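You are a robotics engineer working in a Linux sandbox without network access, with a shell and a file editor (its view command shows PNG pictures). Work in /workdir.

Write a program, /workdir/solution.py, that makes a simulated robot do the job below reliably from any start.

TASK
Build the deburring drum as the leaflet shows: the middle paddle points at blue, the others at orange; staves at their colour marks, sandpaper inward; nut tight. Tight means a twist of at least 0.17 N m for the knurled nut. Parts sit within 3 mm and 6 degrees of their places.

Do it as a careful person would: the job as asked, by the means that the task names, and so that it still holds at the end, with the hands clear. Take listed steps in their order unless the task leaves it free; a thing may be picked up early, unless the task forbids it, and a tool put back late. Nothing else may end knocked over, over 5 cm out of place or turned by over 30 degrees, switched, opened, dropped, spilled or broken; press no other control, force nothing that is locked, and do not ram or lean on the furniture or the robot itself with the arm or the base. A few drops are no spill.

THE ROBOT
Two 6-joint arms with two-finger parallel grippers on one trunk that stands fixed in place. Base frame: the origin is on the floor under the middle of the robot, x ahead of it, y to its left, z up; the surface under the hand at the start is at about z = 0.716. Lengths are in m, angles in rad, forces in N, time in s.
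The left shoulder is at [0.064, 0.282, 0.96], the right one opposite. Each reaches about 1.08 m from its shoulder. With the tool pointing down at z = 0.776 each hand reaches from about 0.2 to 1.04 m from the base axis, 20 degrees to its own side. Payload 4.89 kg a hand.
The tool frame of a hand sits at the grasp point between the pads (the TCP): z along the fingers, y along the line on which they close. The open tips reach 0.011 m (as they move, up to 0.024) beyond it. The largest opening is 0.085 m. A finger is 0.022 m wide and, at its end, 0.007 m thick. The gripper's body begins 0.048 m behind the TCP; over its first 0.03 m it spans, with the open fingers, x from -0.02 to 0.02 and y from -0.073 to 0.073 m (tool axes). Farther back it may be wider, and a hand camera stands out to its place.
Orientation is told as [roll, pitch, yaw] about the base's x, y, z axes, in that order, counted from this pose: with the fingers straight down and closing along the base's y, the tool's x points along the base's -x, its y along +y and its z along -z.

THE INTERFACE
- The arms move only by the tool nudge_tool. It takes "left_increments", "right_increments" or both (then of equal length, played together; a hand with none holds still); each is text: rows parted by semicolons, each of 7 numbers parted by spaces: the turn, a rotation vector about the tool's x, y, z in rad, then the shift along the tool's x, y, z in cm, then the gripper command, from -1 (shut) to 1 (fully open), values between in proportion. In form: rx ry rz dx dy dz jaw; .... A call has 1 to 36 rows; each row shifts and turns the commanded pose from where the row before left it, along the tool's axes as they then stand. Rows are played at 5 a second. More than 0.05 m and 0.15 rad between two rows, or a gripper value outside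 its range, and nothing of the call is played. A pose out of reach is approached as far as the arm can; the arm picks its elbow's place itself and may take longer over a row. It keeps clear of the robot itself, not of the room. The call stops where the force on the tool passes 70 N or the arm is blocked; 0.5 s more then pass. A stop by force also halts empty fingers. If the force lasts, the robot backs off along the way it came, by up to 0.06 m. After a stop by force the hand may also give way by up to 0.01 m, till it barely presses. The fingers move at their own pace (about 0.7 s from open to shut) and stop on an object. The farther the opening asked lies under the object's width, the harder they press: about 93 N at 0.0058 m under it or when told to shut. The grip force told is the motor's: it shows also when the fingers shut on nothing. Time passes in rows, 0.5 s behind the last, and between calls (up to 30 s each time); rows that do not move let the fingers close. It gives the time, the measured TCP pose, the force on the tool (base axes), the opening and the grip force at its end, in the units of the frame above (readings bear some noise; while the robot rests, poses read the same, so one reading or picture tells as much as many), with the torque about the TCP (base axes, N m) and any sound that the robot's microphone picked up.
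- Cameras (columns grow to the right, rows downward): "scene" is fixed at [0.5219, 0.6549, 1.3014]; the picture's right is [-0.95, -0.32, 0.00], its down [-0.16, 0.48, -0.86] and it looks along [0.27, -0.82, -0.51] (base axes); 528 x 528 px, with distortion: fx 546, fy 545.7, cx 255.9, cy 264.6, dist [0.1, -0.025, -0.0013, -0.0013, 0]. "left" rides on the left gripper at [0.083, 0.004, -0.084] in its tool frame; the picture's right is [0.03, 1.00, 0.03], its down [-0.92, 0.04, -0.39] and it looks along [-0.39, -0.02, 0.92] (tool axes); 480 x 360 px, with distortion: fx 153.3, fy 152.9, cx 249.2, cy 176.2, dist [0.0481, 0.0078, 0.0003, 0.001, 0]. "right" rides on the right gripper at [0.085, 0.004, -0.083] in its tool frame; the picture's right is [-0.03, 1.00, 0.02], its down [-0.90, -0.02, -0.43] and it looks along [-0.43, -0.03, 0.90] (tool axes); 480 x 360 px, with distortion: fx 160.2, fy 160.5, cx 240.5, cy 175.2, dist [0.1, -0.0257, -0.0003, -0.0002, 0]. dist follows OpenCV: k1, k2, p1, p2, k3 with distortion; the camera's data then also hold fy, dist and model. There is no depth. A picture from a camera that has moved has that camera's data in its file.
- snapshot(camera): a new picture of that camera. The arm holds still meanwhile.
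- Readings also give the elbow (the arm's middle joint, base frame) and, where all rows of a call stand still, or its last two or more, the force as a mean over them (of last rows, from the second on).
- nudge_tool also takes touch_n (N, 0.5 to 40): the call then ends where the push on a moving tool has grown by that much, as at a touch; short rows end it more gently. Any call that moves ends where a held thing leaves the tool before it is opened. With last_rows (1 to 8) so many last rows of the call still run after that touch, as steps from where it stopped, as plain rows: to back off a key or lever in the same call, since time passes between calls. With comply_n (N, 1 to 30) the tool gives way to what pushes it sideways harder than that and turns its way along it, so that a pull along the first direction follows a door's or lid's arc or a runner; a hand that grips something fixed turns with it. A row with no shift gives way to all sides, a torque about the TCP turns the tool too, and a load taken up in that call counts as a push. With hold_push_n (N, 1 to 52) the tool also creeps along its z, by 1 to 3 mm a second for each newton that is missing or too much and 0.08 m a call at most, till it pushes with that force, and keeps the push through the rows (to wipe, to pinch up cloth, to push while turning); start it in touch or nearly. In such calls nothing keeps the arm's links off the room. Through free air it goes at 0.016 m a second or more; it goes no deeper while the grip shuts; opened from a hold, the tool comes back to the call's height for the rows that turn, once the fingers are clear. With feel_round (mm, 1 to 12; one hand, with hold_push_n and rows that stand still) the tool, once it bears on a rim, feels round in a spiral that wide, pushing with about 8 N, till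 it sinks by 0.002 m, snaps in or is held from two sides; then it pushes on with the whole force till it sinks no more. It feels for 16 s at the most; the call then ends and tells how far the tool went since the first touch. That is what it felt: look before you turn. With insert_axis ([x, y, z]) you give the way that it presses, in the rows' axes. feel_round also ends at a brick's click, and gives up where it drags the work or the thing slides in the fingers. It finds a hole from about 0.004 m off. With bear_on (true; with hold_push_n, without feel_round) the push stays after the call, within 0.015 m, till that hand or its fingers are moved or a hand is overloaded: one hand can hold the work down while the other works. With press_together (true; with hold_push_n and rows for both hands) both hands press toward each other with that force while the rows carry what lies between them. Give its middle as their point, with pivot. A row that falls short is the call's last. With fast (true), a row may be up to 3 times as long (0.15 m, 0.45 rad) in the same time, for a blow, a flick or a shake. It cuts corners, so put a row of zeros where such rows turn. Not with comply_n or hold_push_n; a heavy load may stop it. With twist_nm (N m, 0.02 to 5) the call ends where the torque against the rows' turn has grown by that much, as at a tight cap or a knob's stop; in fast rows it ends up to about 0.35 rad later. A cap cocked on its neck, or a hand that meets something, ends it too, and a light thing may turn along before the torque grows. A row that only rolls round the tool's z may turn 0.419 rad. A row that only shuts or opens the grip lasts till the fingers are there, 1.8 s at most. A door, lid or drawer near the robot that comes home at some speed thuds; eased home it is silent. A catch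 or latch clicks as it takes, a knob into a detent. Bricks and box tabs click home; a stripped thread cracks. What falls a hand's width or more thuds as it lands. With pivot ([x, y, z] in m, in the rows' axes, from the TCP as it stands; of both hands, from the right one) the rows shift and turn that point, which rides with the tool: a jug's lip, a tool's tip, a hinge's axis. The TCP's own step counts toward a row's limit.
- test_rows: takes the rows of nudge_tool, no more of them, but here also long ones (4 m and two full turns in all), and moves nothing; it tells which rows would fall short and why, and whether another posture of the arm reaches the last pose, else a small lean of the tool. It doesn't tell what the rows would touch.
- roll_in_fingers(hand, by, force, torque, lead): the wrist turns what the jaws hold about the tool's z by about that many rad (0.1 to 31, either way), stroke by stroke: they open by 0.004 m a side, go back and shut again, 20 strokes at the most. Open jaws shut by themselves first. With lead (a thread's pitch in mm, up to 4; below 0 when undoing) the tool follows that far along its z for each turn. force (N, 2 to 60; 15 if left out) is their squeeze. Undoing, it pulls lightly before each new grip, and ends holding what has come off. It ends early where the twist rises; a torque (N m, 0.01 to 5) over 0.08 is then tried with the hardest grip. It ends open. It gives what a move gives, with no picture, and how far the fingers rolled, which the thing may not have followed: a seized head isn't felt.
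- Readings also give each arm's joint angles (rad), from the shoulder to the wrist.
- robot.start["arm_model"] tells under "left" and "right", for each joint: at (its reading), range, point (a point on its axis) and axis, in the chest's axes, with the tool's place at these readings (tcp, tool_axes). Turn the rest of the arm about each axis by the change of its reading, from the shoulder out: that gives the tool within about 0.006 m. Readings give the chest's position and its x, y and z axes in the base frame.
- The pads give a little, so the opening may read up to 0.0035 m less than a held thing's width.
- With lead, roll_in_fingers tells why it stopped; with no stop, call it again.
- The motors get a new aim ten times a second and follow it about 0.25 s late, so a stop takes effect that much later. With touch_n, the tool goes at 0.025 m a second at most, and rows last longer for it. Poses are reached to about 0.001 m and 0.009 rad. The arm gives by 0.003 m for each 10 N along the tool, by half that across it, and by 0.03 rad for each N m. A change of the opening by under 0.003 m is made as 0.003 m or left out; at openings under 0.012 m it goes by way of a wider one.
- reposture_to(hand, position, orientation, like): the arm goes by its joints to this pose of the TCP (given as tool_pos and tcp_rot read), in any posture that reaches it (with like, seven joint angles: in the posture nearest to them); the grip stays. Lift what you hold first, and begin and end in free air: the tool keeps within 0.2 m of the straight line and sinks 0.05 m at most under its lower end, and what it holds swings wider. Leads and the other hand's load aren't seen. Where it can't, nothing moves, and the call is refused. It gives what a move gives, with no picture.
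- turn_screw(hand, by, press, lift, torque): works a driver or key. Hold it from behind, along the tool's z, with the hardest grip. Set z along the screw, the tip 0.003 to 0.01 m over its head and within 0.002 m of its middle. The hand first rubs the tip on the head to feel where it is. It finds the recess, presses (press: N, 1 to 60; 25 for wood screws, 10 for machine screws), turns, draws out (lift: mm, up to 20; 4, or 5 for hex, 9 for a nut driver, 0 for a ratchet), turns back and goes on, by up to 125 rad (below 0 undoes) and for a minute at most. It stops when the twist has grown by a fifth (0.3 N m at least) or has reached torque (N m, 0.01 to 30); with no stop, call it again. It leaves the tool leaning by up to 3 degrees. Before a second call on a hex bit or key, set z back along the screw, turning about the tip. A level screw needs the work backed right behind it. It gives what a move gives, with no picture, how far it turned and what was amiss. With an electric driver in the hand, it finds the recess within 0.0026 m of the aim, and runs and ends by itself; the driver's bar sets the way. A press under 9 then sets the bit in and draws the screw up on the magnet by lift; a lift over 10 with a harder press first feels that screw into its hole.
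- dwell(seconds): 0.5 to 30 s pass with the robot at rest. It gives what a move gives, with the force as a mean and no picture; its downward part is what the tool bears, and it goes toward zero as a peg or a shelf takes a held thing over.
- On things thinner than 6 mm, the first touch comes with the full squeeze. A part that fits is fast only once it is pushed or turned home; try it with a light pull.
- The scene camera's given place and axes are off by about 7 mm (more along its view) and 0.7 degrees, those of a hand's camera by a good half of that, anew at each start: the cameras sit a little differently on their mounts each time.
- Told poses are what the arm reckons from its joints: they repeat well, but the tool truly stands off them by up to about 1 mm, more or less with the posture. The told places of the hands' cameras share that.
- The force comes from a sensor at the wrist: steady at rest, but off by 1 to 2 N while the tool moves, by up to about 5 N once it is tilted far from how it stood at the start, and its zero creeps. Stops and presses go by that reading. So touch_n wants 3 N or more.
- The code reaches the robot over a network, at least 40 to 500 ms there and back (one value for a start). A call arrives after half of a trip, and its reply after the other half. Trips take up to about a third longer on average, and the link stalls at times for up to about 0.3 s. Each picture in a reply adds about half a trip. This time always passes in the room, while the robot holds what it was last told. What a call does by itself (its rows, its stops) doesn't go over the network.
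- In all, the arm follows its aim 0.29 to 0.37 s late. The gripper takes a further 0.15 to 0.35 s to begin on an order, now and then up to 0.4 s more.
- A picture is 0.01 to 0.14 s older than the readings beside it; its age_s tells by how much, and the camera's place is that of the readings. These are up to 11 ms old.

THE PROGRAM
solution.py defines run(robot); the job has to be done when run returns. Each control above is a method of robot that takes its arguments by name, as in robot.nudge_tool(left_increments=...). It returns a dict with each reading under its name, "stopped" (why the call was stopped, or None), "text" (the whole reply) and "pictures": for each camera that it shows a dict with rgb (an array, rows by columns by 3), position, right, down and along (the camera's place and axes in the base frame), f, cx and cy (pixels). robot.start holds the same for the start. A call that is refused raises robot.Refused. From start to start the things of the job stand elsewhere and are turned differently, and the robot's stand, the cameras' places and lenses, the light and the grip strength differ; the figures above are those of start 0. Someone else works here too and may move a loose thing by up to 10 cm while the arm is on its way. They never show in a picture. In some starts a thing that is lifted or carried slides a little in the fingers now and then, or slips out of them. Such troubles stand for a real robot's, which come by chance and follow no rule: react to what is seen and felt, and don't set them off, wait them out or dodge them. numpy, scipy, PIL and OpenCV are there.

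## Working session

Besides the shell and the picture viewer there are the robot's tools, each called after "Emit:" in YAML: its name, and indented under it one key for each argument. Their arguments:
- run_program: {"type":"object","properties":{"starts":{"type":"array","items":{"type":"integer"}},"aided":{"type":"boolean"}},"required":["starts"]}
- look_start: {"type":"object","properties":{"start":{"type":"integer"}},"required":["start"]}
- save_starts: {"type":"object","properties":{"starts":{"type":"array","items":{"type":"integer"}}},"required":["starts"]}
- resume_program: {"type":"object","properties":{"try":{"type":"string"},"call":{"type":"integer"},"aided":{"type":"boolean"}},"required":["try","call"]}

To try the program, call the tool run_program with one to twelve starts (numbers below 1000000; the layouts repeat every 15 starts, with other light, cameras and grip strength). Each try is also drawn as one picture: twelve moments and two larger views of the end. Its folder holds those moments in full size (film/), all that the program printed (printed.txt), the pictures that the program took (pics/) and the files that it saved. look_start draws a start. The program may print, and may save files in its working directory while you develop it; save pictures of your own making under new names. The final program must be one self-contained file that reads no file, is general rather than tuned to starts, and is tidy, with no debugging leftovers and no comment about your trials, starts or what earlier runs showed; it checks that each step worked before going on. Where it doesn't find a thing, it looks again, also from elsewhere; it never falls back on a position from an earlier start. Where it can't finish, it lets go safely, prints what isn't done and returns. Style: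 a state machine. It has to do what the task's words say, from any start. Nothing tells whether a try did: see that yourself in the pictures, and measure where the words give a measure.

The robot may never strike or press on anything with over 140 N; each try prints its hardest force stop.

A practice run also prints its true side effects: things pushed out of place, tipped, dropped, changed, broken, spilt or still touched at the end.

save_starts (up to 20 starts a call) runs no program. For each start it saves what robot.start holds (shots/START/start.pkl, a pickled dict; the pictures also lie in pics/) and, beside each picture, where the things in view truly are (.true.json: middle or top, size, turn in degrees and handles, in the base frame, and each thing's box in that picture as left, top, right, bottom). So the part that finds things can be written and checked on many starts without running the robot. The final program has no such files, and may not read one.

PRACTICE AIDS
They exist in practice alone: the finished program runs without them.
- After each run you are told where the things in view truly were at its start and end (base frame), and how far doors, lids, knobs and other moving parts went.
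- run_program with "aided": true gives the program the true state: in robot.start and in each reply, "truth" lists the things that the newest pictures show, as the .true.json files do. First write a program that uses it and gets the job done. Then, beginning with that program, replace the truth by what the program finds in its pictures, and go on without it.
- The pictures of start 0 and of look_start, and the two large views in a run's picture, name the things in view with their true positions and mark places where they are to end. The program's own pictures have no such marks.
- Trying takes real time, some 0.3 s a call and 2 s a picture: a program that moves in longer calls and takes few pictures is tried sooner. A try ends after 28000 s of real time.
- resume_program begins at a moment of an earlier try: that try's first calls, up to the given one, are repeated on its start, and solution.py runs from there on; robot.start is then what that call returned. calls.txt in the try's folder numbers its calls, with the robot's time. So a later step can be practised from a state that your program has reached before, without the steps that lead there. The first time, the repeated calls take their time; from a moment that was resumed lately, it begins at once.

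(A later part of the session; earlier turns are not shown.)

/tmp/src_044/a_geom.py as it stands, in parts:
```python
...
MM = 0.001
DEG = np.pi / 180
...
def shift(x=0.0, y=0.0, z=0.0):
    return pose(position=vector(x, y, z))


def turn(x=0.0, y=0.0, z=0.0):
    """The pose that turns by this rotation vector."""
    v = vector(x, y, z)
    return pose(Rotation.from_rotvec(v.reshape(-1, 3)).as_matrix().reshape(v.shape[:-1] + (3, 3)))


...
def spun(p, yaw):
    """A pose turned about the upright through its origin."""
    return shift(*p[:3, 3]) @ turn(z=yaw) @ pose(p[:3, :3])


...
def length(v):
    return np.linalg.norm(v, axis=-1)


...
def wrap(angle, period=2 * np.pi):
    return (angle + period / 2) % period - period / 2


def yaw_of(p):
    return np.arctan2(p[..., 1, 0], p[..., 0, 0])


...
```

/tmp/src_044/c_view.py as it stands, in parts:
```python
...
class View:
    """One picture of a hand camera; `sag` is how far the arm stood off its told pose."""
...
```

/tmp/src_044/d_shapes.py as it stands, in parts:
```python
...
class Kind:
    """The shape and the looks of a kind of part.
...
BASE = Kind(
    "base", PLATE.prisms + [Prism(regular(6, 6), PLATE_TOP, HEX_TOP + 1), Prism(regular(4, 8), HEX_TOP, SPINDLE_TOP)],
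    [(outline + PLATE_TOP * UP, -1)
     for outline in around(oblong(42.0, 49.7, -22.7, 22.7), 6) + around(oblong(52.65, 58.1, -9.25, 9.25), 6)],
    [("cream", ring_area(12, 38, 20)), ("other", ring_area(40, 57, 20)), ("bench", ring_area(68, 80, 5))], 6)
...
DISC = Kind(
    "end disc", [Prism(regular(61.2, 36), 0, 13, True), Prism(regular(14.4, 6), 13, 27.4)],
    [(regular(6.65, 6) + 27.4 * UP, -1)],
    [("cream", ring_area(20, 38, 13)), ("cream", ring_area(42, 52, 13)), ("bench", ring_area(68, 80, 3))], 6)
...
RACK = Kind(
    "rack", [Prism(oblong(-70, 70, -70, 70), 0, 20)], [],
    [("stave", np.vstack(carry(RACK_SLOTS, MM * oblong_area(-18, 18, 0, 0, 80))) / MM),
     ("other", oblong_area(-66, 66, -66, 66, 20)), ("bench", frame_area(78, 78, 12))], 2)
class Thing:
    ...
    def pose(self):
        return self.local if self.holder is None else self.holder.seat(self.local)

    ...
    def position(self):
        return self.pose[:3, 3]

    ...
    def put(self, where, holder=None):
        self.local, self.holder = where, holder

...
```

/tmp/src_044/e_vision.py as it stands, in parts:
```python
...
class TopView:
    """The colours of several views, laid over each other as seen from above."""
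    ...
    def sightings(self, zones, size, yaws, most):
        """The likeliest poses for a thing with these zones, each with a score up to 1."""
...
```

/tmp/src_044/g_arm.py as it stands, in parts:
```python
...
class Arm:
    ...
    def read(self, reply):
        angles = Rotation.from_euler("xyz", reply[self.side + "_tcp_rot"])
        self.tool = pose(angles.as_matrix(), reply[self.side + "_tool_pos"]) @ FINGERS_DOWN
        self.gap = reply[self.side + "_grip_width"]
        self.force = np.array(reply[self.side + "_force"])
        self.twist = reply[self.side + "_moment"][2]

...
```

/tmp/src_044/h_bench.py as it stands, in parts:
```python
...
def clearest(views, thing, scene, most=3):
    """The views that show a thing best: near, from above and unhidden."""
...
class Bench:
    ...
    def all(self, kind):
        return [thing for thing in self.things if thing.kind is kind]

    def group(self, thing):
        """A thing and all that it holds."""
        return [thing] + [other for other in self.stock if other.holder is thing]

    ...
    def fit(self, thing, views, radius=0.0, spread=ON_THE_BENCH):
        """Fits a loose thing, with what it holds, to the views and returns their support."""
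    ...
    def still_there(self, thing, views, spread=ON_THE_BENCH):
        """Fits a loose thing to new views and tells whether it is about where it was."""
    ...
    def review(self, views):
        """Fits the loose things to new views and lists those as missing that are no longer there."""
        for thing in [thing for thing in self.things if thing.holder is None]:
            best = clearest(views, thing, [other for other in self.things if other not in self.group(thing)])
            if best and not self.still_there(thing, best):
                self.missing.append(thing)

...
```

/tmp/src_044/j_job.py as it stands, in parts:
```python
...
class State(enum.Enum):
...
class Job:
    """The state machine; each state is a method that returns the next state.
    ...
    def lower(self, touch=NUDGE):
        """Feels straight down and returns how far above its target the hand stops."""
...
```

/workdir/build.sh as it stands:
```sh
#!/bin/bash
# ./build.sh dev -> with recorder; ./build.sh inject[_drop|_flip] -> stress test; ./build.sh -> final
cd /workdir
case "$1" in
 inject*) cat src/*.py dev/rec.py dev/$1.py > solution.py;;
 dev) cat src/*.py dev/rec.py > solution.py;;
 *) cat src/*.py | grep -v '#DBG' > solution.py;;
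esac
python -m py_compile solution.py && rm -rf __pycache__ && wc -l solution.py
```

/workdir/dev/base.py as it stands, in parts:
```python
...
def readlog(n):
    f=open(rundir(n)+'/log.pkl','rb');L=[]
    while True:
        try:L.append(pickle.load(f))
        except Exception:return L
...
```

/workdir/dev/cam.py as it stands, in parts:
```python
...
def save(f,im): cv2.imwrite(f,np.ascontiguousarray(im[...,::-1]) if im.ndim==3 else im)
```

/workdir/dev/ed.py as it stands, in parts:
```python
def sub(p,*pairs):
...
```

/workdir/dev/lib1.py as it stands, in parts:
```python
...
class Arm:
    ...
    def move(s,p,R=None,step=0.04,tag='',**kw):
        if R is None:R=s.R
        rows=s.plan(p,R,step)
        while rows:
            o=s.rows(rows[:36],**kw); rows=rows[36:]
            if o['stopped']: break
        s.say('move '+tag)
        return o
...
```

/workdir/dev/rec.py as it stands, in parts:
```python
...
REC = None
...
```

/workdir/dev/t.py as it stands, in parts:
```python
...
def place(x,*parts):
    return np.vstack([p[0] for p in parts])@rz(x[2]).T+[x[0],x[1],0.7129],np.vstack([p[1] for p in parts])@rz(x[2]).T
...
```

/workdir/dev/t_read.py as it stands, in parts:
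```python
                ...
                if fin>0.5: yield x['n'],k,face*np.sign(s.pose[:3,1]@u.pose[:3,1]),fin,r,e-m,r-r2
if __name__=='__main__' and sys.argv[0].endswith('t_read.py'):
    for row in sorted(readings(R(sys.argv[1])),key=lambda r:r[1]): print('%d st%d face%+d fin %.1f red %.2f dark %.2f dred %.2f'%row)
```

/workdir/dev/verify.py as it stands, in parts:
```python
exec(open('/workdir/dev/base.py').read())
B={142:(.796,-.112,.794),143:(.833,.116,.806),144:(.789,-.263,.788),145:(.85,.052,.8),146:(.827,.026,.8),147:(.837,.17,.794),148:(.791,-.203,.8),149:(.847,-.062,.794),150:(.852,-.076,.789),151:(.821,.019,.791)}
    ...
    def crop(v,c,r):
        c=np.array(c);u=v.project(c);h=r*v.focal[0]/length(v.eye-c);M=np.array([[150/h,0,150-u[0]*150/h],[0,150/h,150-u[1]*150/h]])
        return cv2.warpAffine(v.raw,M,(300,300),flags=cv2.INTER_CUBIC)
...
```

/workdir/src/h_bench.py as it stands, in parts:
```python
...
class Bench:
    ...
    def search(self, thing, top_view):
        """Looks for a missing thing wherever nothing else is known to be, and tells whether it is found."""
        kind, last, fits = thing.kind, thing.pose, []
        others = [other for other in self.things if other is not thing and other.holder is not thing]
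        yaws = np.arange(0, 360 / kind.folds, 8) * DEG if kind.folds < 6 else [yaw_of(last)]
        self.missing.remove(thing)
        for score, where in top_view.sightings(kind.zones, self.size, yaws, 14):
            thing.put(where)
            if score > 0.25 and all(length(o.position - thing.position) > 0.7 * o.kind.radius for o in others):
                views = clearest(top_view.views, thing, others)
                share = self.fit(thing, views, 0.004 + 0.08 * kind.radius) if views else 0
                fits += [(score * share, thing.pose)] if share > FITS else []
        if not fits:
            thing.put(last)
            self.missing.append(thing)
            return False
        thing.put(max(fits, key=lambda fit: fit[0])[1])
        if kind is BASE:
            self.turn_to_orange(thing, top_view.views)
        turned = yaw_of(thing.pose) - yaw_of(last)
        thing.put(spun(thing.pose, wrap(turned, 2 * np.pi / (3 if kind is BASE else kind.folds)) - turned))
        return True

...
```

View /tmp/verify2.png

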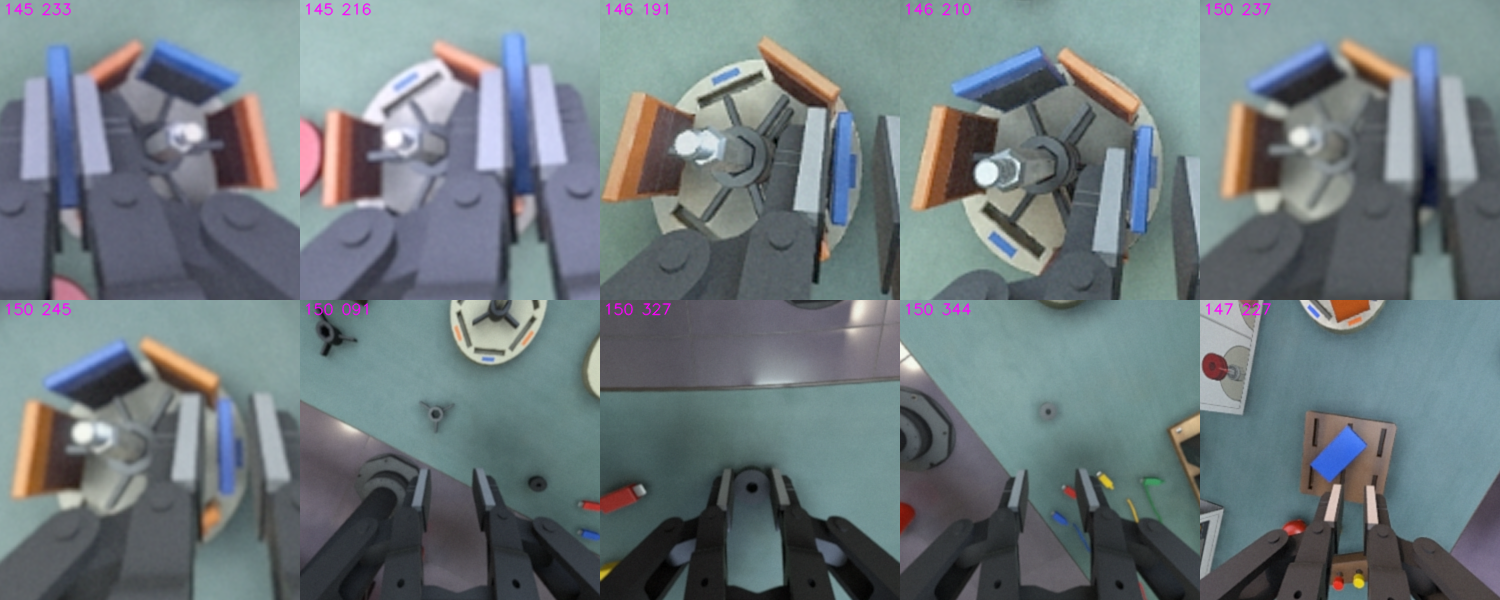

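Emit:
run_program:
  starts: [152,153,154,155,156]

```text
start 152: the program ran to its end; ended at 928 s after 314 calls; force stops 0; side effects: none; picture: runs/045_start152/film.png
truly, at the start (base frame, m): drum base middle [0.781, -0.075, 0.802], turned -97.0 degrees; sanding stave middle [0.783, 0.155, 0.772], turned 106.0 degrees; sanding stave middle [0.888, 0.184, 0.772], turned 106.0 degrees; sanding stave middle [0.857, 0.093, 0.772], turned -74.0 degrees; sanding stave middle [0.836, 0.17, 0.772], turned -74.0 degrees; sanding stave middle [0.805, 0.078, 0.772], turned -76.0 degrees; sanding stave middle [0.91, 0.107, 0.772], turned 106.0 degrees; drum paddle middle [0.677, 0.123, 0.732], turned -100.0 degrees; drum paddle middle [0.636, -0.006, 0.732], turned -143.0 degrees; drum paddle middle [0.677, -0.214, 0.732], turned -18.0 degrees; drum end disc middle [0.692, -0.344, 0.736], turned -80.0 degrees; ball bearing middle [0.629, -0.098, 0.726], turned -114.0 degrees; drive pulley middle [0.552, -0.29, 0.729], turned -62.0 degrees; knurled nut middle [0.783, -0.221, 0.729], turned -113.0 degrees; red plug middle [0.564, -0.376, 0.725], turned -39.0 degrees; black plug middle [0.589, -0.478, 0.726], turned 7.0 degrees
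truly, at the end (base frame, m): drum base middle [0.785, -0.075, 0.802], turned -100.0 degrees; sanding stave middle [0.768, -0.03, 0.772], turned 20.0 degrees; sanding stave middle [0.737, -0.067, 0.772], turned 80.0 degrees; sanding stave middle [0.832, -0.083, 0.772], turned -100.0 degrees; sanding stave middle [0.816, -0.038, 0.772], turned -40.0 degrees; sanding stave middle [0.754, -0.112, 0.772], turned 140.0 degrees; sanding stave middle [0.802, -0.12, 0.772], turned -159.0 degrees; drum paddle middle [0.782, -0.067, 0.797], turned 20.0 degrees; drum paddle middle [0.791, -0.069, 0.775], turned -40.0 degrees; drum paddle middle [0.793, -0.077, 0.753], turned -100.0 degrees; drum end disc middle [0.785, -0.075, 0.825], turned 80.0 degrees; ball bearing middle [0.785, -0.075, 0.844], turned -124.0 degrees; drive pulley middle [0.785, -0.075, 0.857], turned 20.0 degrees; knurled nut middle [0.785, -0.075, 0.874], turned 136.0 degrees; blue plug middle [0.518, -0.475, 0.725], turned -39.0 degrees; black plug middle [0.589, -0.478, 0.726], turned 7.0 degrees
GRASP: the fingers did not close on the end disc
The drum is built and its nut is tight.

start 153: the program ran to its end; ended at 856 s after 307 calls; force stops 0; side effects: none; picture: runs/045_start153/film.png
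truly, at the start (base frame, m): drum base middle [0.729, -0.215, 0.798], turned -49.0 degrees; sanding stave middle [0.753, -0.035, 0.77], turned 90.0 degrees; sanding stave middle [0.754, 0.042, 0.77], turned -90.0 degrees; sanding stave middle [0.807, 0.042, 0.77], turned -89.0 degrees; sanding stave middle [0.806, -0.036, 0.77], turned -90.0 degrees; sanding stave middle [0.7, -0.035, 0.77], turned -90.0 degrees; sanding stave middle [0.7, 0.043, 0.77], turned -90.0 degrees; drum paddle middle [0.561, -0.498, 0.73], turned 30.0 degrees; drum paddle middle [0.541, -0.098, 0.73], turned 161.0 degrees; drum paddle middle [0.537, -0.236, 0.73], turned -16.0 degrees; drum end disc middle [0.726, -0.424, 0.734], turned -109.0 degrees; ball bearing middle [0.481, -0.367, 0.724], turned 145.0 degrees; drive pulley middle [0.592, 0.057, 0.728], turned -101.0 degrees; knurled nut middle [0.518, -0.297, 0.727], turned -52.0 degrees; thumb nut middle [0.623, 0.164, 0.727], turned -125.0 degrees; press punch middle [0.643, 0.262, 0.746], turned -106.0 degrees
truly, at the end (base frame, m): drum base middle [0.736, -0.215, 0.798], turned -56.0 degrees; sanding stave middle [0.74, -0.262, 0.77], turned -176.0 degrees; sanding stave middle [0.698, -0.241, 0.77], turned 124.0 degrees; sanding stave middle [0.775, -0.188, 0.77], turned -56.0 degrees; sanding stave middle [0.733, -0.168, 0.77], turned 4.0 degrees; sanding stave middle [0.694, -0.195, 0.77], turned 64.0 degrees; sanding stave middle [0.779, -0.235, 0.77], turned -115.0 degrees; drum paddle middle [0.737, -0.223, 0.751], turned -176.0 degrees; drum paddle middle [0.743, -0.211, 0.794], turned -55.0 degrees; drum paddle middle [0.729, -0.219, 0.772], turned 124.0 degrees; drum end disc middle [0.737, -0.215, 0.821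], turned -56.0 degrees; drive pulley middle [0.736, -0.215, 0.852], turned -117.0 degrees; knurled nut middle [0.736, -0.215, 0.869], turned -60.0 degrees; black plug middle [0.499, -0.61, 0.725], turned -48.0 degrees; red plug middle [0.474, -0.564, 0.724], turned -14.0 degrees; yellow plug middle [0.541, -0.644, 0.724], turned 13.0 degrees
The drum is built and its nut is tight.

start 154: the program ran to its end; ended at 1016 s after 375 calls; force stops 0; side effects: none; picture: runs/045_start154/film.png
truly, at the start (base frame, m): drum base middle [0.892, 0.243, 0.793], turned 120.0 degrees; sanding stave middle [0.698, 0.498, 0.765], turned 81.0 degrees; sanding stave middle [0.75, 0.489, 0.765], turned 81.0 degrees; sanding stave middle [0.789, 0.405, 0.765], turned -99.0 degrees; sanding stave middle [0.738, 0.414, 0.765], turned 82.0 degrees; sanding stave middle [0.686, 0.422, 0.765], turned -99.0 degrees; sanding stave middle [0.802, 0.481, 0.765], turned 81.0 degrees; drum paddle middle [0.761, 0.285, 0.726], turned -174.0 degrees; drum paddle middle [0.71, 0.14, 0.726], turned -138.0 degrees; drum paddle middle [0.704, 0.049, 0.726], turned 144.0 degrees; drum end disc middle [0.902, 0.051, 0.73], turned -103.0 degrees; ball bearing middle [0.79, 0.172, 0.72], turned -99.0 degrees; drive pulley middle [0.88, -0.07, 0.724], turned 41.0 degrees; knurled nut middle [0.755, -0.109, 0.723], turned -87.0 degrees; thumb nut middle [0.62, 0.521, 0.723], turned -135.0 degrees; stave rack middle [0.744, 0.452, 0.726], turned -99.0 degrees
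truly, at the end (base frame, m): drum base middle [0.897, 0.258, 0.793], turned 120.0 degrees; sanding stave middle [0.937, 0.235, 0.765], turned -120.0 degrees; sanding stave middle [0.937, 0.281, 0.765], turned -60.0 degrees; sanding stave middle [0.857, 0.234, 0.765], turned 120.0 degrees; sanding stave middle [0.897, 0.211, 0.765], turned -180.0 degrees; sanding stave middle [0.897, 0.304, 0.765], turned 0.0 degrees; sanding stave middle [0.857, 0.28, 0.765], turned 60.0 degrees; drum paddle middle [0.904, 0.253, 0.747], turned -120.0 degrees; drum paddle middle [0.897, 0.249, 0.768], turned -179.0 degrees; drum paddle middle [0.904, 0.253, 0.789], turned -119.0 degrees; drum end disc middle [0.905, 0.141, 0.741], turned -113.0 degrees; ball bearing middle [0.79, 0.172, 0.72], turned -99.0 degrees; drive pulley middle [0.88, -0.07, 0.724], turned 41.0 degrees; knurled nut middle [0.755, -0.109, 0.723], turned -87.0 degrees; press punch middle [0.622, 0.627, 0.74], turned -77.0 degrees; press punch middle [0.655, 0.635, 0.74], turned -77.0 degrees
GRASP: stopped in row 8 (left hand): the held thing left the tool
CARRY: stopped in row 10 (left hand): the held thing left the tool
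FIND: not found: base
FIND: not found: base
FIND: not found: base
FIND: not found: base
FIND: not found: base
FIND: not found: base
Not done: the end disc is not on; the bearing is not on; the pulley is not on; the nut is not on; the nut is not tight.

start 155: the program ran to its end; ended at 845 s after 324 calls; force stops 0; side effects: none; picture: runs/045_start155/film.png
truly, at the start (base frame, m): drum base middle [0.932, 0.105, 0.788], turned 81.0 degrees; sanding stave middle [0.914, 0.273, 0.76], turned 113.0 degrees; sanding stave middle [0.867, 0.253, 0.76], turned 113.0 degrees; sanding stave middle [0.933, 0.363, 0.76], turned -67.0 degrees; sanding stave middle [0.885, 0.343, 0.76], turned -67.0 degrees; sanding stave middle [0.962, 0.293, 0.76], turned -67.0 degrees; sanding stave middle [0.837, 0.322, 0.76], turned -67.0 degrees; drum paddle middle [0.785, 0.149, 0.722], turned 41.0 degrees; drum paddle middle [0.735, 0.068, 0.722], turned -123.0 degrees; drum paddle middle [0.745, -0.024, 0.722], turned -167.0 degrees; drum end disc middle [0.951, -0.088, 0.725], turned -170.0 degrees; ball bearing middle [0.808, -0.169, 0.716], turned 161.0 degrees; drive pulley middle [0.76, -0.209, 0.719], turned -168.0 degrees; knurled nut middle [0.917, -0.261, 0.719], turned -179.0 degrees; red plug middle [0.778, -0.333, 0.716], turned -22.0 degrees; thumb nut middle [0.721, 0.375, 0.719], turned -125.0 degrees
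truly, at the end (base frame, m): drum base middle [0.851, 0.127, 0.788], turned 79.0 degrees; sanding stave middle [0.865, 0.084, 0.76], turned -162.0 degrees; sanding stave middle [0.821, 0.093, 0.76], turned 139.0 degrees; sanding stave middle [0.806, 0.137, 0.76], turned 79.0 degrees; sanding stave middle [0.895, 0.119, 0.76], turned -102.0 degrees; drum paddle middle [0.853, 0.12, 0.741], turned -161.0 degrees; drum end disc middle [0.851, 0.128, 0.809], turned -161.0 degrees; drive pulley middle [0.85, 0.128, 0.84], turned -101.0 degrees; knurled nut middle [0.851, 0.127, 0.856], turned 170.0 degrees; press punch middle [0.721, 0.543, 0.738], turned -112.0 degrees; press punch middle [0.756, 0.529, 0.738], turned -112.0 degrees; punch holder middle [0.735, 0.69, 0.717], turned -72.0 degrees; press punch middle [0.79, 0.514, 0.738], turned -112.0 degrees; punch rack middle [0.773, 0.521, 0.724], turned -112.0 degrees
APPROACH: the end disc is not where it was
The drum is built and its nut is tight.

start 156: the program ran to its end; ended at 854 s after 314 calls; force stops 0; side effects: none; picture: runs/045_start156/film.png
truly, at the start (base frame, m): drum base middle [0.744, -0.11, 0.801], turned 22.0 degrees; sanding stave middle [0.764, 0.09, 0.771], turned -80.0 degrees; sanding stave middle [0.71, 0.08, 0.771], turned 99.0 degrees; sanding stave middle [0.819, 0.1, 0.771], turned -80.0 degrees; sanding stave middle [0.695, 0.16, 0.771], turned -80.0 degrees; sanding stave middle [0.804, 0.18, 0.771], turned -81.0 degrees; sanding stave middle [0.75, 0.17, 0.771], turned -80.0 degrees; drum paddle middle [0.599, 0.132, 0.73], turned 98.0 degrees; drum paddle middle [0.596, -0.25, 0.73], turned -88.0 degrees; drum paddle middle [0.586, -0.134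, 0.73], turned -56.0 degrees; drum end disc middle [0.767, -0.306, 0.733], turned -157.0 degrees; ball bearing middle [0.569, -0.352, 0.723], turned 76.0 degrees; drive pulley middle [0.597, -0.033, 0.727], turned 119.0 degrees; knurled nut middle [0.625, -0.298, 0.726], turned -63.0 degrees; press punch middle [0.649, 0.365, 0.745], turned -82.0 degrees; press punch middle [0.612, 0.36, 0.745], turned -82.0 degrees
truly, at the end (base frame, m): drum base middle [0.745, -0.11, 0.801], turned 22.0 degrees; sanding stave middle [0.715, -0.149, 0.771], turned 142.0 degrees; sanding stave middle [0.696, -0.103, 0.771], turned 83.0 degrees; sanding stave middle [0.793, -0.116, 0.771], turned -98.0 degrees; sanding stave middle [0.764, -0.155, 0.771], turned -157.0 degrees; sanding stave middle [0.726, -0.065, 0.771], turned 22.0 degrees; sanding stave middle [0.775, -0.071, 0.771], turned -37.0 degrees; drum paddle middle [0.742, -0.102, 0.796], turned 23.0 degrees; drum paddle middle [0.736, -0.109, 0.773], turned 82.0 degrees; drum paddle middle [0.739, -0.117, 0.751], turned 142.0 degrees; drum end disc middle [0.745, -0.11, 0.824], turned -98.0 degrees; drive pulley middle [0.745, -0.11, 0.857], turned 84.0 degrees; knurled nut middle [0.745, -0.11, 0.874], turned -94.0 degrees; blue plug middle [0.569, -0.498, 0.723], turned -11.0 degrees; red plug middle [0.609, -0.459, 0.723], turned 1.0 degrees; press bed middle [0.7, 0.522, 0.783], turned -73.0 degrees
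The drum is built and its nut is tight.
```

```bash
cd /workdir; ls runs/045_start154/pics | grep png | sed 's/.png//;s/_left/L/;s/_right/R/' | tail -85 | tr '\n' ' '; echo; grep -n "^BASE = " -A14 src/d_shapes.py; sed -n 191,234p src/e_vision.py
```

```text
167L 170L 174L 177L 185L 188L 192L 195L 213L 216L 219L 224L 232L 235L 238L 242L 250L 253L 256L 261L 268L 271L 275L 281L 283L 285L 287L 289L 292L 294L 296L 298L 300L 302L 306R 308R 310R 313L 315L 317L 319L 321L 323L 327R 329R 331R 334L 336L 338L 340L 342L 345L 348R 350R 352R 355L 357L 359L 361L 364L 366L 369R 371R 373R 376L 378L 380L 382L 385L 387L 390R 392R 394R 397L 399L 401L 403L 405L 408L 411R 413R 415R 418L 420L 422L 
96:BASE = Kind(
97-    "base", PLATE.prisms + [Prism(regular(6, 6), PLATE_TOP, HEX_TOP + 1), Prism(regular(4, 8), HEX_TOP, SPINDLE_TOP)],
98-    [(outline + PLATE_TOP * UP, -1)
99-     for outline in around(oblong(42.0, 49.7, -22.7, 22.7), 6) + around(oblong(52.65, 58.1, -9.25, 9.25), 6)],
100-    [("cream", ring_area(12, 38, 20)), ("other", ring_area(40, 57, 20)), ("bench", ring_area(68, 80, 5))], 6)
101-PADDLE = Kind(
102-    "paddle", [Prism(regular(12.4, 18), 0, 21)] + [Prism(o, 0, 10.3) for o in around(oblong(11, 35.1, -1.7, 1.7), 3)],
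103-    [(regular(7.3, 6) + 21 * UP, -1), (regular(7.3, 6)[::-1], -1)],
104-    [("dark", ring_area(5, 11, 17)), ("other", np.vstack(around(oblong_area(18, 33, 0, 0, 6), 3))),
105-     ("bench", ring_area(20, 44, 3))], 3, play=16)
106-DISC = Kind(
107-    "end disc", [Prism(regular(61.2, 36), 0, 13, True), Prism(regular(14.4, 6), 13, 27.4)],
108-    [(regular(6.65, 6) + 27.4 * UP, -1)],
109-    [("cream", ring_area(20, 38, 13)), ("cream", ring_area(42, 52, 13)), ("bench", ring_area(68, 80, 3))], 6)
110-BEARING = Kind(

class TopView:
    """The colours of several views, laid over each other as seen from above."""

    CELL = 0.003

    def __init__(self, views, bench_height):
        self.views, self.ground, self.layers = views, map_points(self.CELL) + bench_height * UP, {}

    def layer(self, colour, height):
        if (colour, height) not in self.layers:
            self.layers[colour, height] = self.blend(colour, height)
        return self.layers[colour, height]

    def blend(self, colour, height):
        points, total, weights = self.ground[::4, ::4] + height * UP + (1.5 * self.CELL, 1.5 * self.CELL, 0), 0, 1e-3
        size = self.ground.shape[1::-1]
        for view in self.views:
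            way = view.eye - points
            pixels = cv2.resize(view.project(points).astype(np.float32), size)
            weight = cv2.resize((way[..., 2] ** 2 / length(way) ** 5).astype(np.float32), size)
            weight *= cv2.remap(view.free, pixels, None, cv2.INTER_LINEAR)
            total = total + weight * cv2.remap(view.colour(colour), pixels, None, cv2.INTER_LINEAR)
            weights = weights + weight
        return total / weights

    def sightings(self, zones, size, yaws, most):
        """The likeliest poses for a thing with these zones, each with a score up to 1."""
        best, best_yaw = np.zeros((2,) + self.ground.shape[:2])
        for yaw in yaws:
            score = 1
            for colour, points in zones:
                cells = np.round(carry(turn(z=yaw), size * points)[:, :2] / self.CELL).astype(int)
                reach = abs(cells).max()
                kernel = np.zeros((2 * reach + 1,) * 2, np.float32)
                np.add.at(kernel, tuple((cells + reach).T), 1 / len(cells))
                score = score * cv2.filter2D(self.layer(colour, round(size * points[0, 2], 3)), -1, kernel)
            best_yaw[score > best], best = yaw, np.maximum(score, best)
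        found = []
        while len(found) < most and best.max() > 0.05:
            cell = np.unravel_index(best.argmax(), best.shape)
            found.append((best[cell], shift(*self.ground[cell]) @ turn(z=best_yaw[cell])))
            best[length(self.ground - self.ground[cell]) < length(zones[0][1][:, :2]).max() + 0.012] = 0
        return found
```

View /workdir/runs/045_start154/film.png

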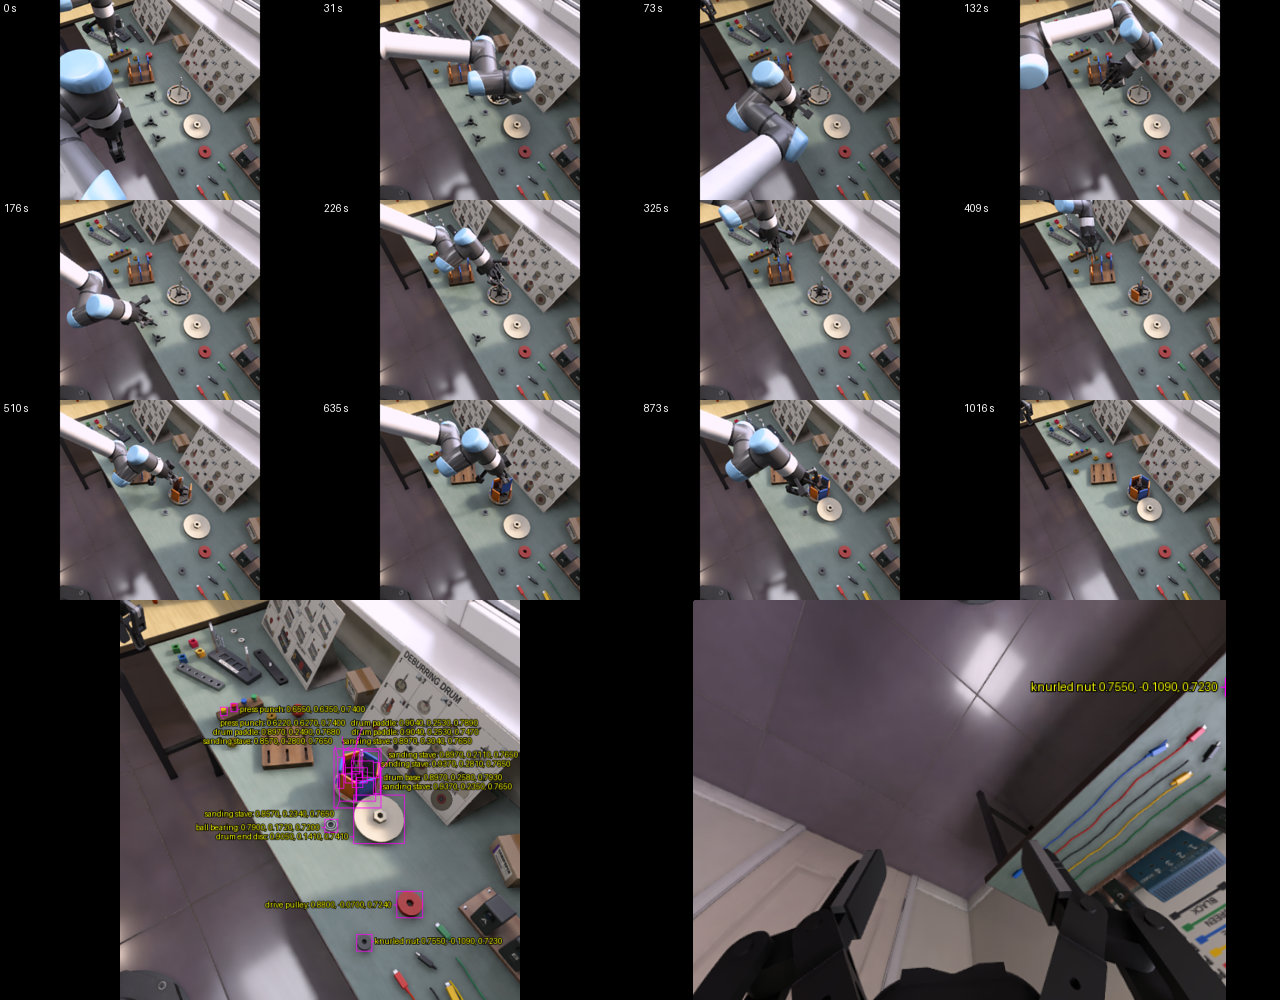

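```bash
cd /workdir && export OMP_NUM_THREADS=1 OPENBLAS_NUM_THREADS=1; cat > dev/t_154.py <<'EOF'
exec(open('/workdir/dev/base.py').read())
def dbg(*a): pass
dbg_fit=dbg_seek=dbg
D='/workdir/runs/045_start154/pics/'
st=pickle.load(open('/workdir/shots/154/start.pkl','rb'))
class R:
    class Refused(Exception):pass
R.start=st;J=Job(R);B=J.bench
def load(f,gap):
    p=json.load(open(f[:-4]+'.json'));p['rgb']=cv2.imread(f)[...,::-1];v=View(p,J.arms['right' in f].camera,gap);v.raw=p['rgb'];return v
F={int(os.path.basename(f)[:3]):f for f in sorted(glob.glob(D+'*.png')) if '/000' not in f};Q=sorted(F)
def look_at(*a): J.views.append(load(F[Q.pop(0)],.085));return J.views[-1]
J.look_at=look_at;s=State.SURVEY
while s is not State.CHOOSE: s=getattr(J,s.name.lower())()
for step in J.steps[:5]:
    for seat in step:
        t=[t for t in B.all(seat.kind) if t.holder is not J.base and t.colour==seat.colour][0];t.put(seat.local,J.base);seat.part=t
disc=B.all(DISC)[0];base=J.base
print('last seen',B.still_there(base,[load(F[268],.014)]),base.position)
if __name__=='__main__' and sys.argv[0].endswith('154.py'):
    home=base.pose;B.missing=[disc,base]
    for ns in ((281,283),(294,296,298,300),(294,296,298,300,302,306,308,310,313,315,317)):
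        top=TopView([load(F[n],.04) for n in ns],B.height)
        for name,z in (('bare',BASE.zones),('laden',[('other',BASE.zones[0][1])]+BASE.zones[1:])):
            print(ns[-1],name,[(round(s,2),w[:2,3]) for s,w in top.sightings(z,B.size,[0],5)])
EOF
ls shots/154 2>/dev/null
```

```text
(no output)
```

Emit:
save_starts:
  starts: [154]

```text
shots/154: start.pkl, pics/000_scene.true.json, pics/000_right.true.json, pics/000_left.true.json
```

```bash
cd /workdir && export OMP_NUM_THREADS=1 OPENBLAS_NUM_THREADS=1; python dev/t_154.py 2>&1 | sed 's/np.float64//g;s/array//g' | tail -12
```

```text
last seen True [0.899 0.241 0.716]
283 bare [((0.47), ([0.905, 0.139])), ((0.14), ([0.866, 0.107])), ((0.13), ([0.919, 0.092])), ((0.12), ([0.89 , 0.188])), ((0.11), ([0.851, 0.155]))]
283 laden [((0.71), ([0.908, 0.143])), ((0.64), ([ 1.018, -0.136])), ((0.45), ([0.896, 0.26 ])), ((0.45), ([ 1.129, -0.064])), ((0.37), ([0.919, 0.304]))]
300 bare [((0.53), ([0.902, 0.139])), ((0.17), ([1.046, 0.455])), ((0.14), ([0.863, 0.107])), ((0.14), ([0.902, 0.191])), ((0.13), ([0.917, 0.092]))]
300 laden [((0.74), ([0.905, 0.143])), ((0.64), ([ 1.022, -0.145])), ((0.64), ([ 1.15, -0.07])), ((0.46), ([0.899, 0.26 ])), ((0.45), ([1.099, 0.128]))]
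317 bare [((0.52), ([0.905, 0.139])), ((0.15), ([0.866, 0.107])), ((0.15), ([ 1.174, -0.22 ])), ((0.13), ([0.919, 0.092])), ((0.13), ([0.89 , 0.188]))]
317 laden [((0.73), ([0.905, 0.143])), ((0.64), ([ 1.156, -0.07 ])), ((0.62), ([ 1.028, -0.154])), ((0.52), ([1.057, 0.584])), ((0.52), ([0.899, 0.26 ]))]
```

```bash
cd /workdir && export OMP_NUM_THREADS=1 OPENBLAS_NUM_THREADS=1; grep -n "trial_yaws" -B1 -A4 src/d_shapes.py | head -14; python - <<'EOF'
exec(open('dev/ed.py').read())
sub('d_shapes', '''PADDLE = Kind(
''', '''LADEN_BASE_ZONES = [("other", BASE.zones[0][1])] + BASE.zones[1:]
PADDLE = Kind(
''')
sub('h_bench', '''        self.missing.remove(thing)
        for score, where in top_view.sightings(kind.zones, self.size, yaws, 14):
            thing.put(where)
''', '''        zones = LADEN_BASE_ZONES if kind is BASE and len(self.group(thing)) > 1 else kind.zones
        leads = [(*lead, 0.004 + 0.08 * kind.radius) for lead in top_view.sightings(zones, self.size, yaws, 14)]
        self.missing.remove(thing)
        for score, where, radius in leads + ([(0.3, last, 0.028)] if kind is BASE else []):
            thing.put(where)
''', 'share = self.fit(thing, views, 0.004 + 0.08 * kind.radius) if views else 0', 'share = self.fit(thing, views, radius) if views else 0\n                dbg("   lead", thing, "%.2f %.2f" % (score, share), thing.position)  #DBG',
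'''        """Looks for a missing thing wherever nothing else is known to be, and tells whether it is found."""
''','''        """Looks for a missing thing wherever nothing else is known to be, and tells whether it is found.

        The base's colours change as the drum grows, so its edges are also looked for round its last place.
        """
''')
EOF
cat > dev/t_154b.py <<'EOF'
exec(open('/workdir/dev/t_154.py').read())
def dbg(*a):
    if 'lead' in a[0]: print(*a)
disc.put(shift(.905,.11,.8)@turn(z=yaw_of(disc.pose)));B.missing=[disc];J.dropped={disc};J.troubles=2
J.views=[load(F[n],.037) for n in (289,292)];B.review(J.views);print([str(t) for t in B.missing])
Q=[n for n in sorted(F) if n>292]
def look_at(*a): J.views.append(load(F[Q.pop(0)],.037));return J.views[-1]
J.look_at=look_at;s=State.SEEK
while s is not State.APPROACH: t0=time.time();s=getattr(J,s.name.lower())();print(s,'%.0f s'%(time.time()-t0))
print(base.position,yaw_of(base.pose)/DEG,disc.middle,disc.pose[2,:3],J.move.thing,J.move.cost,J.move.arm.side)
EOF
python dev/t_154b.py 2>&1 | tail -25
```

```text
85-        self.slips = np.arange(-play, play + 1, 2) * DEG
86:        self.trial_yaws = [0] if folds == ROUND else np.linspace(-28, 28, 5 + int(self.radius / 0.006)) * DEG
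87-
88-
89-ROUND = 24
90-SLOT_RADIUS, SLOT_FLOOR, PLATE_TOP, HEX_TOP, SPINDLE_TOP = 45.75, 5, 20, 134, 154.3
last seen True [0.899 0.241 0.716]
['end disc', 'base', 'rack']
State.FIND 7 s
   lead base 0.62 0.30 [ 1.037 -0.154  0.716]
   lead base 0.57 0.21 [ 1.162 -0.077  0.716]
   lead base 0.52 0.26 [0.913 0.297 0.716]
   lead base 0.48 0.22 [1.102 0.13  0.716]
   lead base 0.40 0.82 [0.899 0.257 0.716]
   lead base 0.37 0.12 [ 1.188 -0.044  0.716]
   lead base 0.36 0.27 [ 1.093 -0.547  0.716]
   lead base 0.36 0.25 [ 1.042 -0.248  0.716]
   lead base 0.35 0.00 [ 1.349 -0.112  0.716]
   lead base 0.33 0.28 [ 1.088 -0.495  0.716]
   lead base 0.31 0.00 [1.028 0.413 0.716]
   lead base 0.31 0.26 [ 1.17  -0.225  0.716]
   lead base 0.31 0.38 [ 1.045 -0.292  0.716]
   lead base 0.30 0.82 [0.899 0.257 0.716]
   lead rack 0.29 0.88 [0.764 0.453 0.716]
State.CHOOSE 15 s
State.APPROACH 0 s
[0.899 0.257 0.716] -29.76420623191996 [0.906 0.141 0.737] [-0.104 -0.101  0.989] end disc 0.08073977864535392 left
```

```bash
cd /workdir && export OMP_NUM_THREADS=1 OPENBLAS_NUM_THREADS=1; cat > dev/t_rack.py <<'EOF'
exec(open('/workdir/dev/t_154.py').read())
rack=B.all(RACK)[0];print(rack.position);last=rack.position.copy()
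for n in sorted(F):
    if not 40<n<300: continue
    v=load(F[n],.02)
    if not clearest([v],rack,[]): continue
    p=rack.pose;s=B.fit(rack,[v],.025)
    if s<.6: rack.put(p);continue
    print('%d:%.0f,%.0f'%(n,*((rack.position-last)[:2]/MM)),end=' ')
print()
out=[]
for d in open('/tmp/dirs').read().split():
    P=[(x['centre'],x['yaw']) for n,k,o in readlog('/workdir/'+d) for x in o.get('truth') or [] if x['name']=='stave rack']
    out.append((round(length(np.subtract(P[-1][0],P[0][0]))/MM),round(wrap((P[-1][1]-P[0][1])*DEG,2*np.pi)/DEG),d[5:]))
print(sorted(out)[::-1][:8])
EOF
python dev/t_rack.py 2>&1 | tail -5
```

```text
last seen True [0.899 0.241 0.716]
[0.745 0.452 0.716]
117:-1,-0 126:-23,3 131:-0,-0 133:-3,1 138:-26,3 147:-15,2 152:-18,3 235:-6,4 242:17,1 250:17,1 253:18,-1 256:18,-1 287:18,1 
[(8, 0, '035_start81'), (2, 0, '040_start201'), (2, 0, '035_start82'), (1, 0, '041_start226'), (1, 0, '039_start97'), (1, 0, '035_start85'), (1, 0, '035_start84'), (0, 1, '039_start96')]
```

```bash
cd /workdir && python - <<'EOF'
import glob
from PIL import Image, ImageDraw
ns=[216,219,235,238,253]
W=Image.new('RGB',(240*len(ns),260))
for k,n in enumerate(ns):
    f=glob.glob(f'/workdir/runs/045_start154/pics/{n:03d}_*.png')[0]
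    im=Image.open(f).convert('RGB').crop((120,40,360,300));ImageDraw.Draw(im).text((4,4),str(n),fill='yellow');W.paste(im,(k*240,0))
W.save('/tmp/m.png')
EOF
```

```text
(no output)
```

View /tmp/m.png

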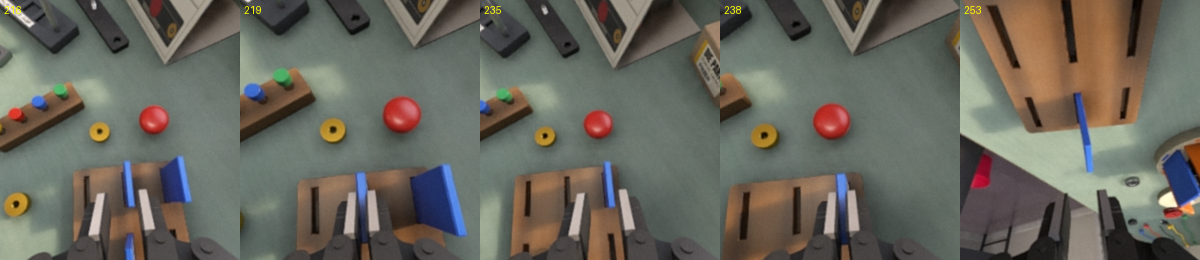

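```bash
cd /workdir && python - <<'EOF'
import glob
from PIL import Image, ImageDraw
fs=sorted(glob.glob('/workdir/runs/045_start154/film/*.png'));fs=[fs[k] for k in (0,6,7,8,9,11)]
W=Image.new('RGB',(240*len(fs),240))
for k,f in enumerate(fs):
    im=Image.open(f).convert('RGB');s=im.size[0]/200
    im=im.crop([int(x*s) for x in (57,48,107,98)]).resize((240,240),Image.LANCZOS);d=ImageDraw.Draw(im);d.text((4,4),f.split('/')[-1],fill='yellow');d.line((56,150,56,200),fill='red');d.line((182,150,182,200),fill='red');W.paste(im,(k*240,0))
W.save('/tmp/m.png')
EOF
```

```text
(no output)
```

View /tmp/m.png

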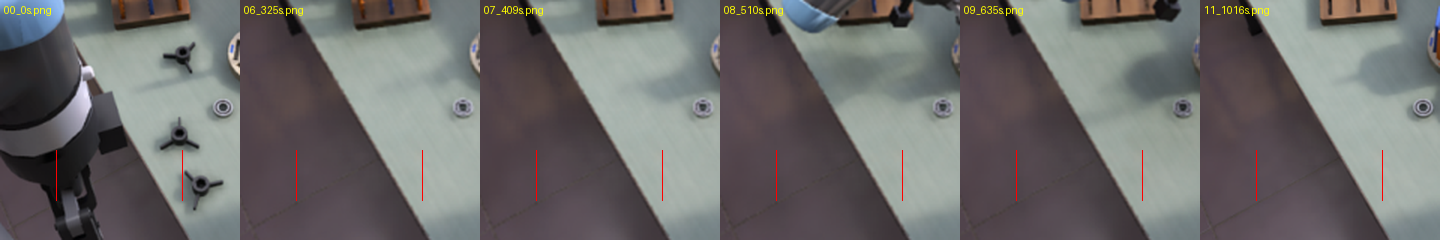

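```bash
cd /workdir && python - <<'EOF'
import glob,os
from PIL import Image, ImageDraw
fs=[f for f in sorted(glob.glob('/workdir/runs/045_start154/pics/*.png')) if 105<int(os.path.basename(f)[:3])<175]
print([os.path.basename(f)[:3] for f in fs])
W=Image.new('RGB',(160*9,180*2))
for k,f in enumerate(fs[:18]):
    im=Image.open(f).convert('RGB').crop((120,30,360,300)).resize((160,180),Image.LANCZOS);ImageDraw.Draw(im).text((4,4),os.path.basename(f)[:3],fill='yellow');W.paste(im,(k%9*160,k//9*180))
W.save('/tmp/m.png')
EOF
```

```text
['113', '117', '121', '126', '129', '131', '133', '135', '138', '140', '142', '145', '147', '149', '152', '156', '159', '167', '170', '174']
```

View /tmp/m.png

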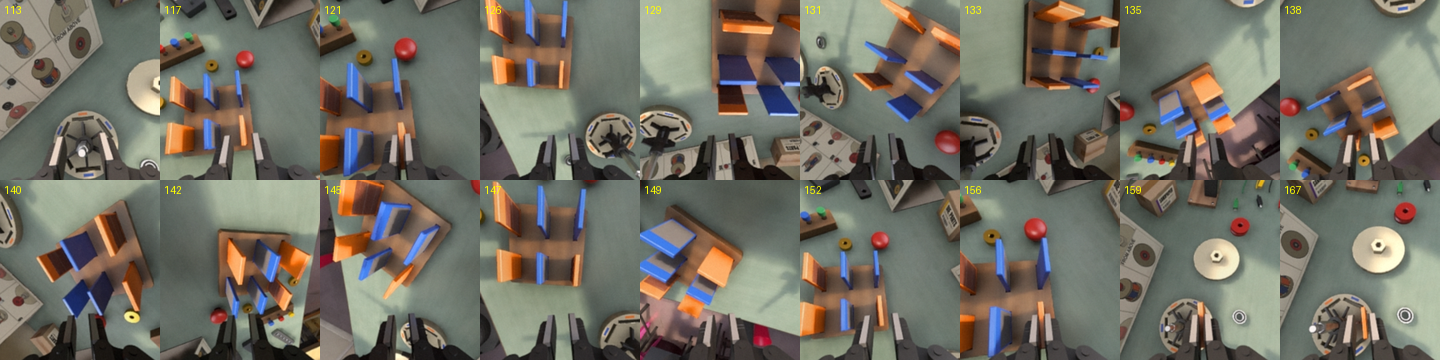

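```bash
cd /workdir && cat > dev/inject_shove.py <<'EOF'

# ---- dev-only: falsifies the believed place of the base at some stages
_choose, _rng, _stages = Job.choose, None, None
def _shove(self):
    global _rng, _stages
    if _rng is None:
        _rng = np.random.default_rng(_zlib.crc32(REC.start['pictures']['left']['rgb'].tobytes()))
        _stages = {int(_rng.integers(1, 4)), int(_rng.integers(4, 10)), int(_rng.integers(10, 13)), 13}
    n = sum(seat.part is not None for seat in sum(self.steps, []))
    state = _choose(self)
    if n in _stages:
        _stages.remove(n); a, r = _rng.uniform(.5 * np.pi, 1.5 * np.pi), _rng.uniform(.02, .08)
        self.base.put(shift(r * np.cos(a), r * np.sin(a)) @ spun(self.base.pose, _rng.uniform(-20, 20) * DEG)); dbg('NOTE shoved %d %.0f' % (n, r / MM))
    return state
Job.choose = _shove
EOF
./build.sh inject_shove
```

```text
2262 solution.py
```

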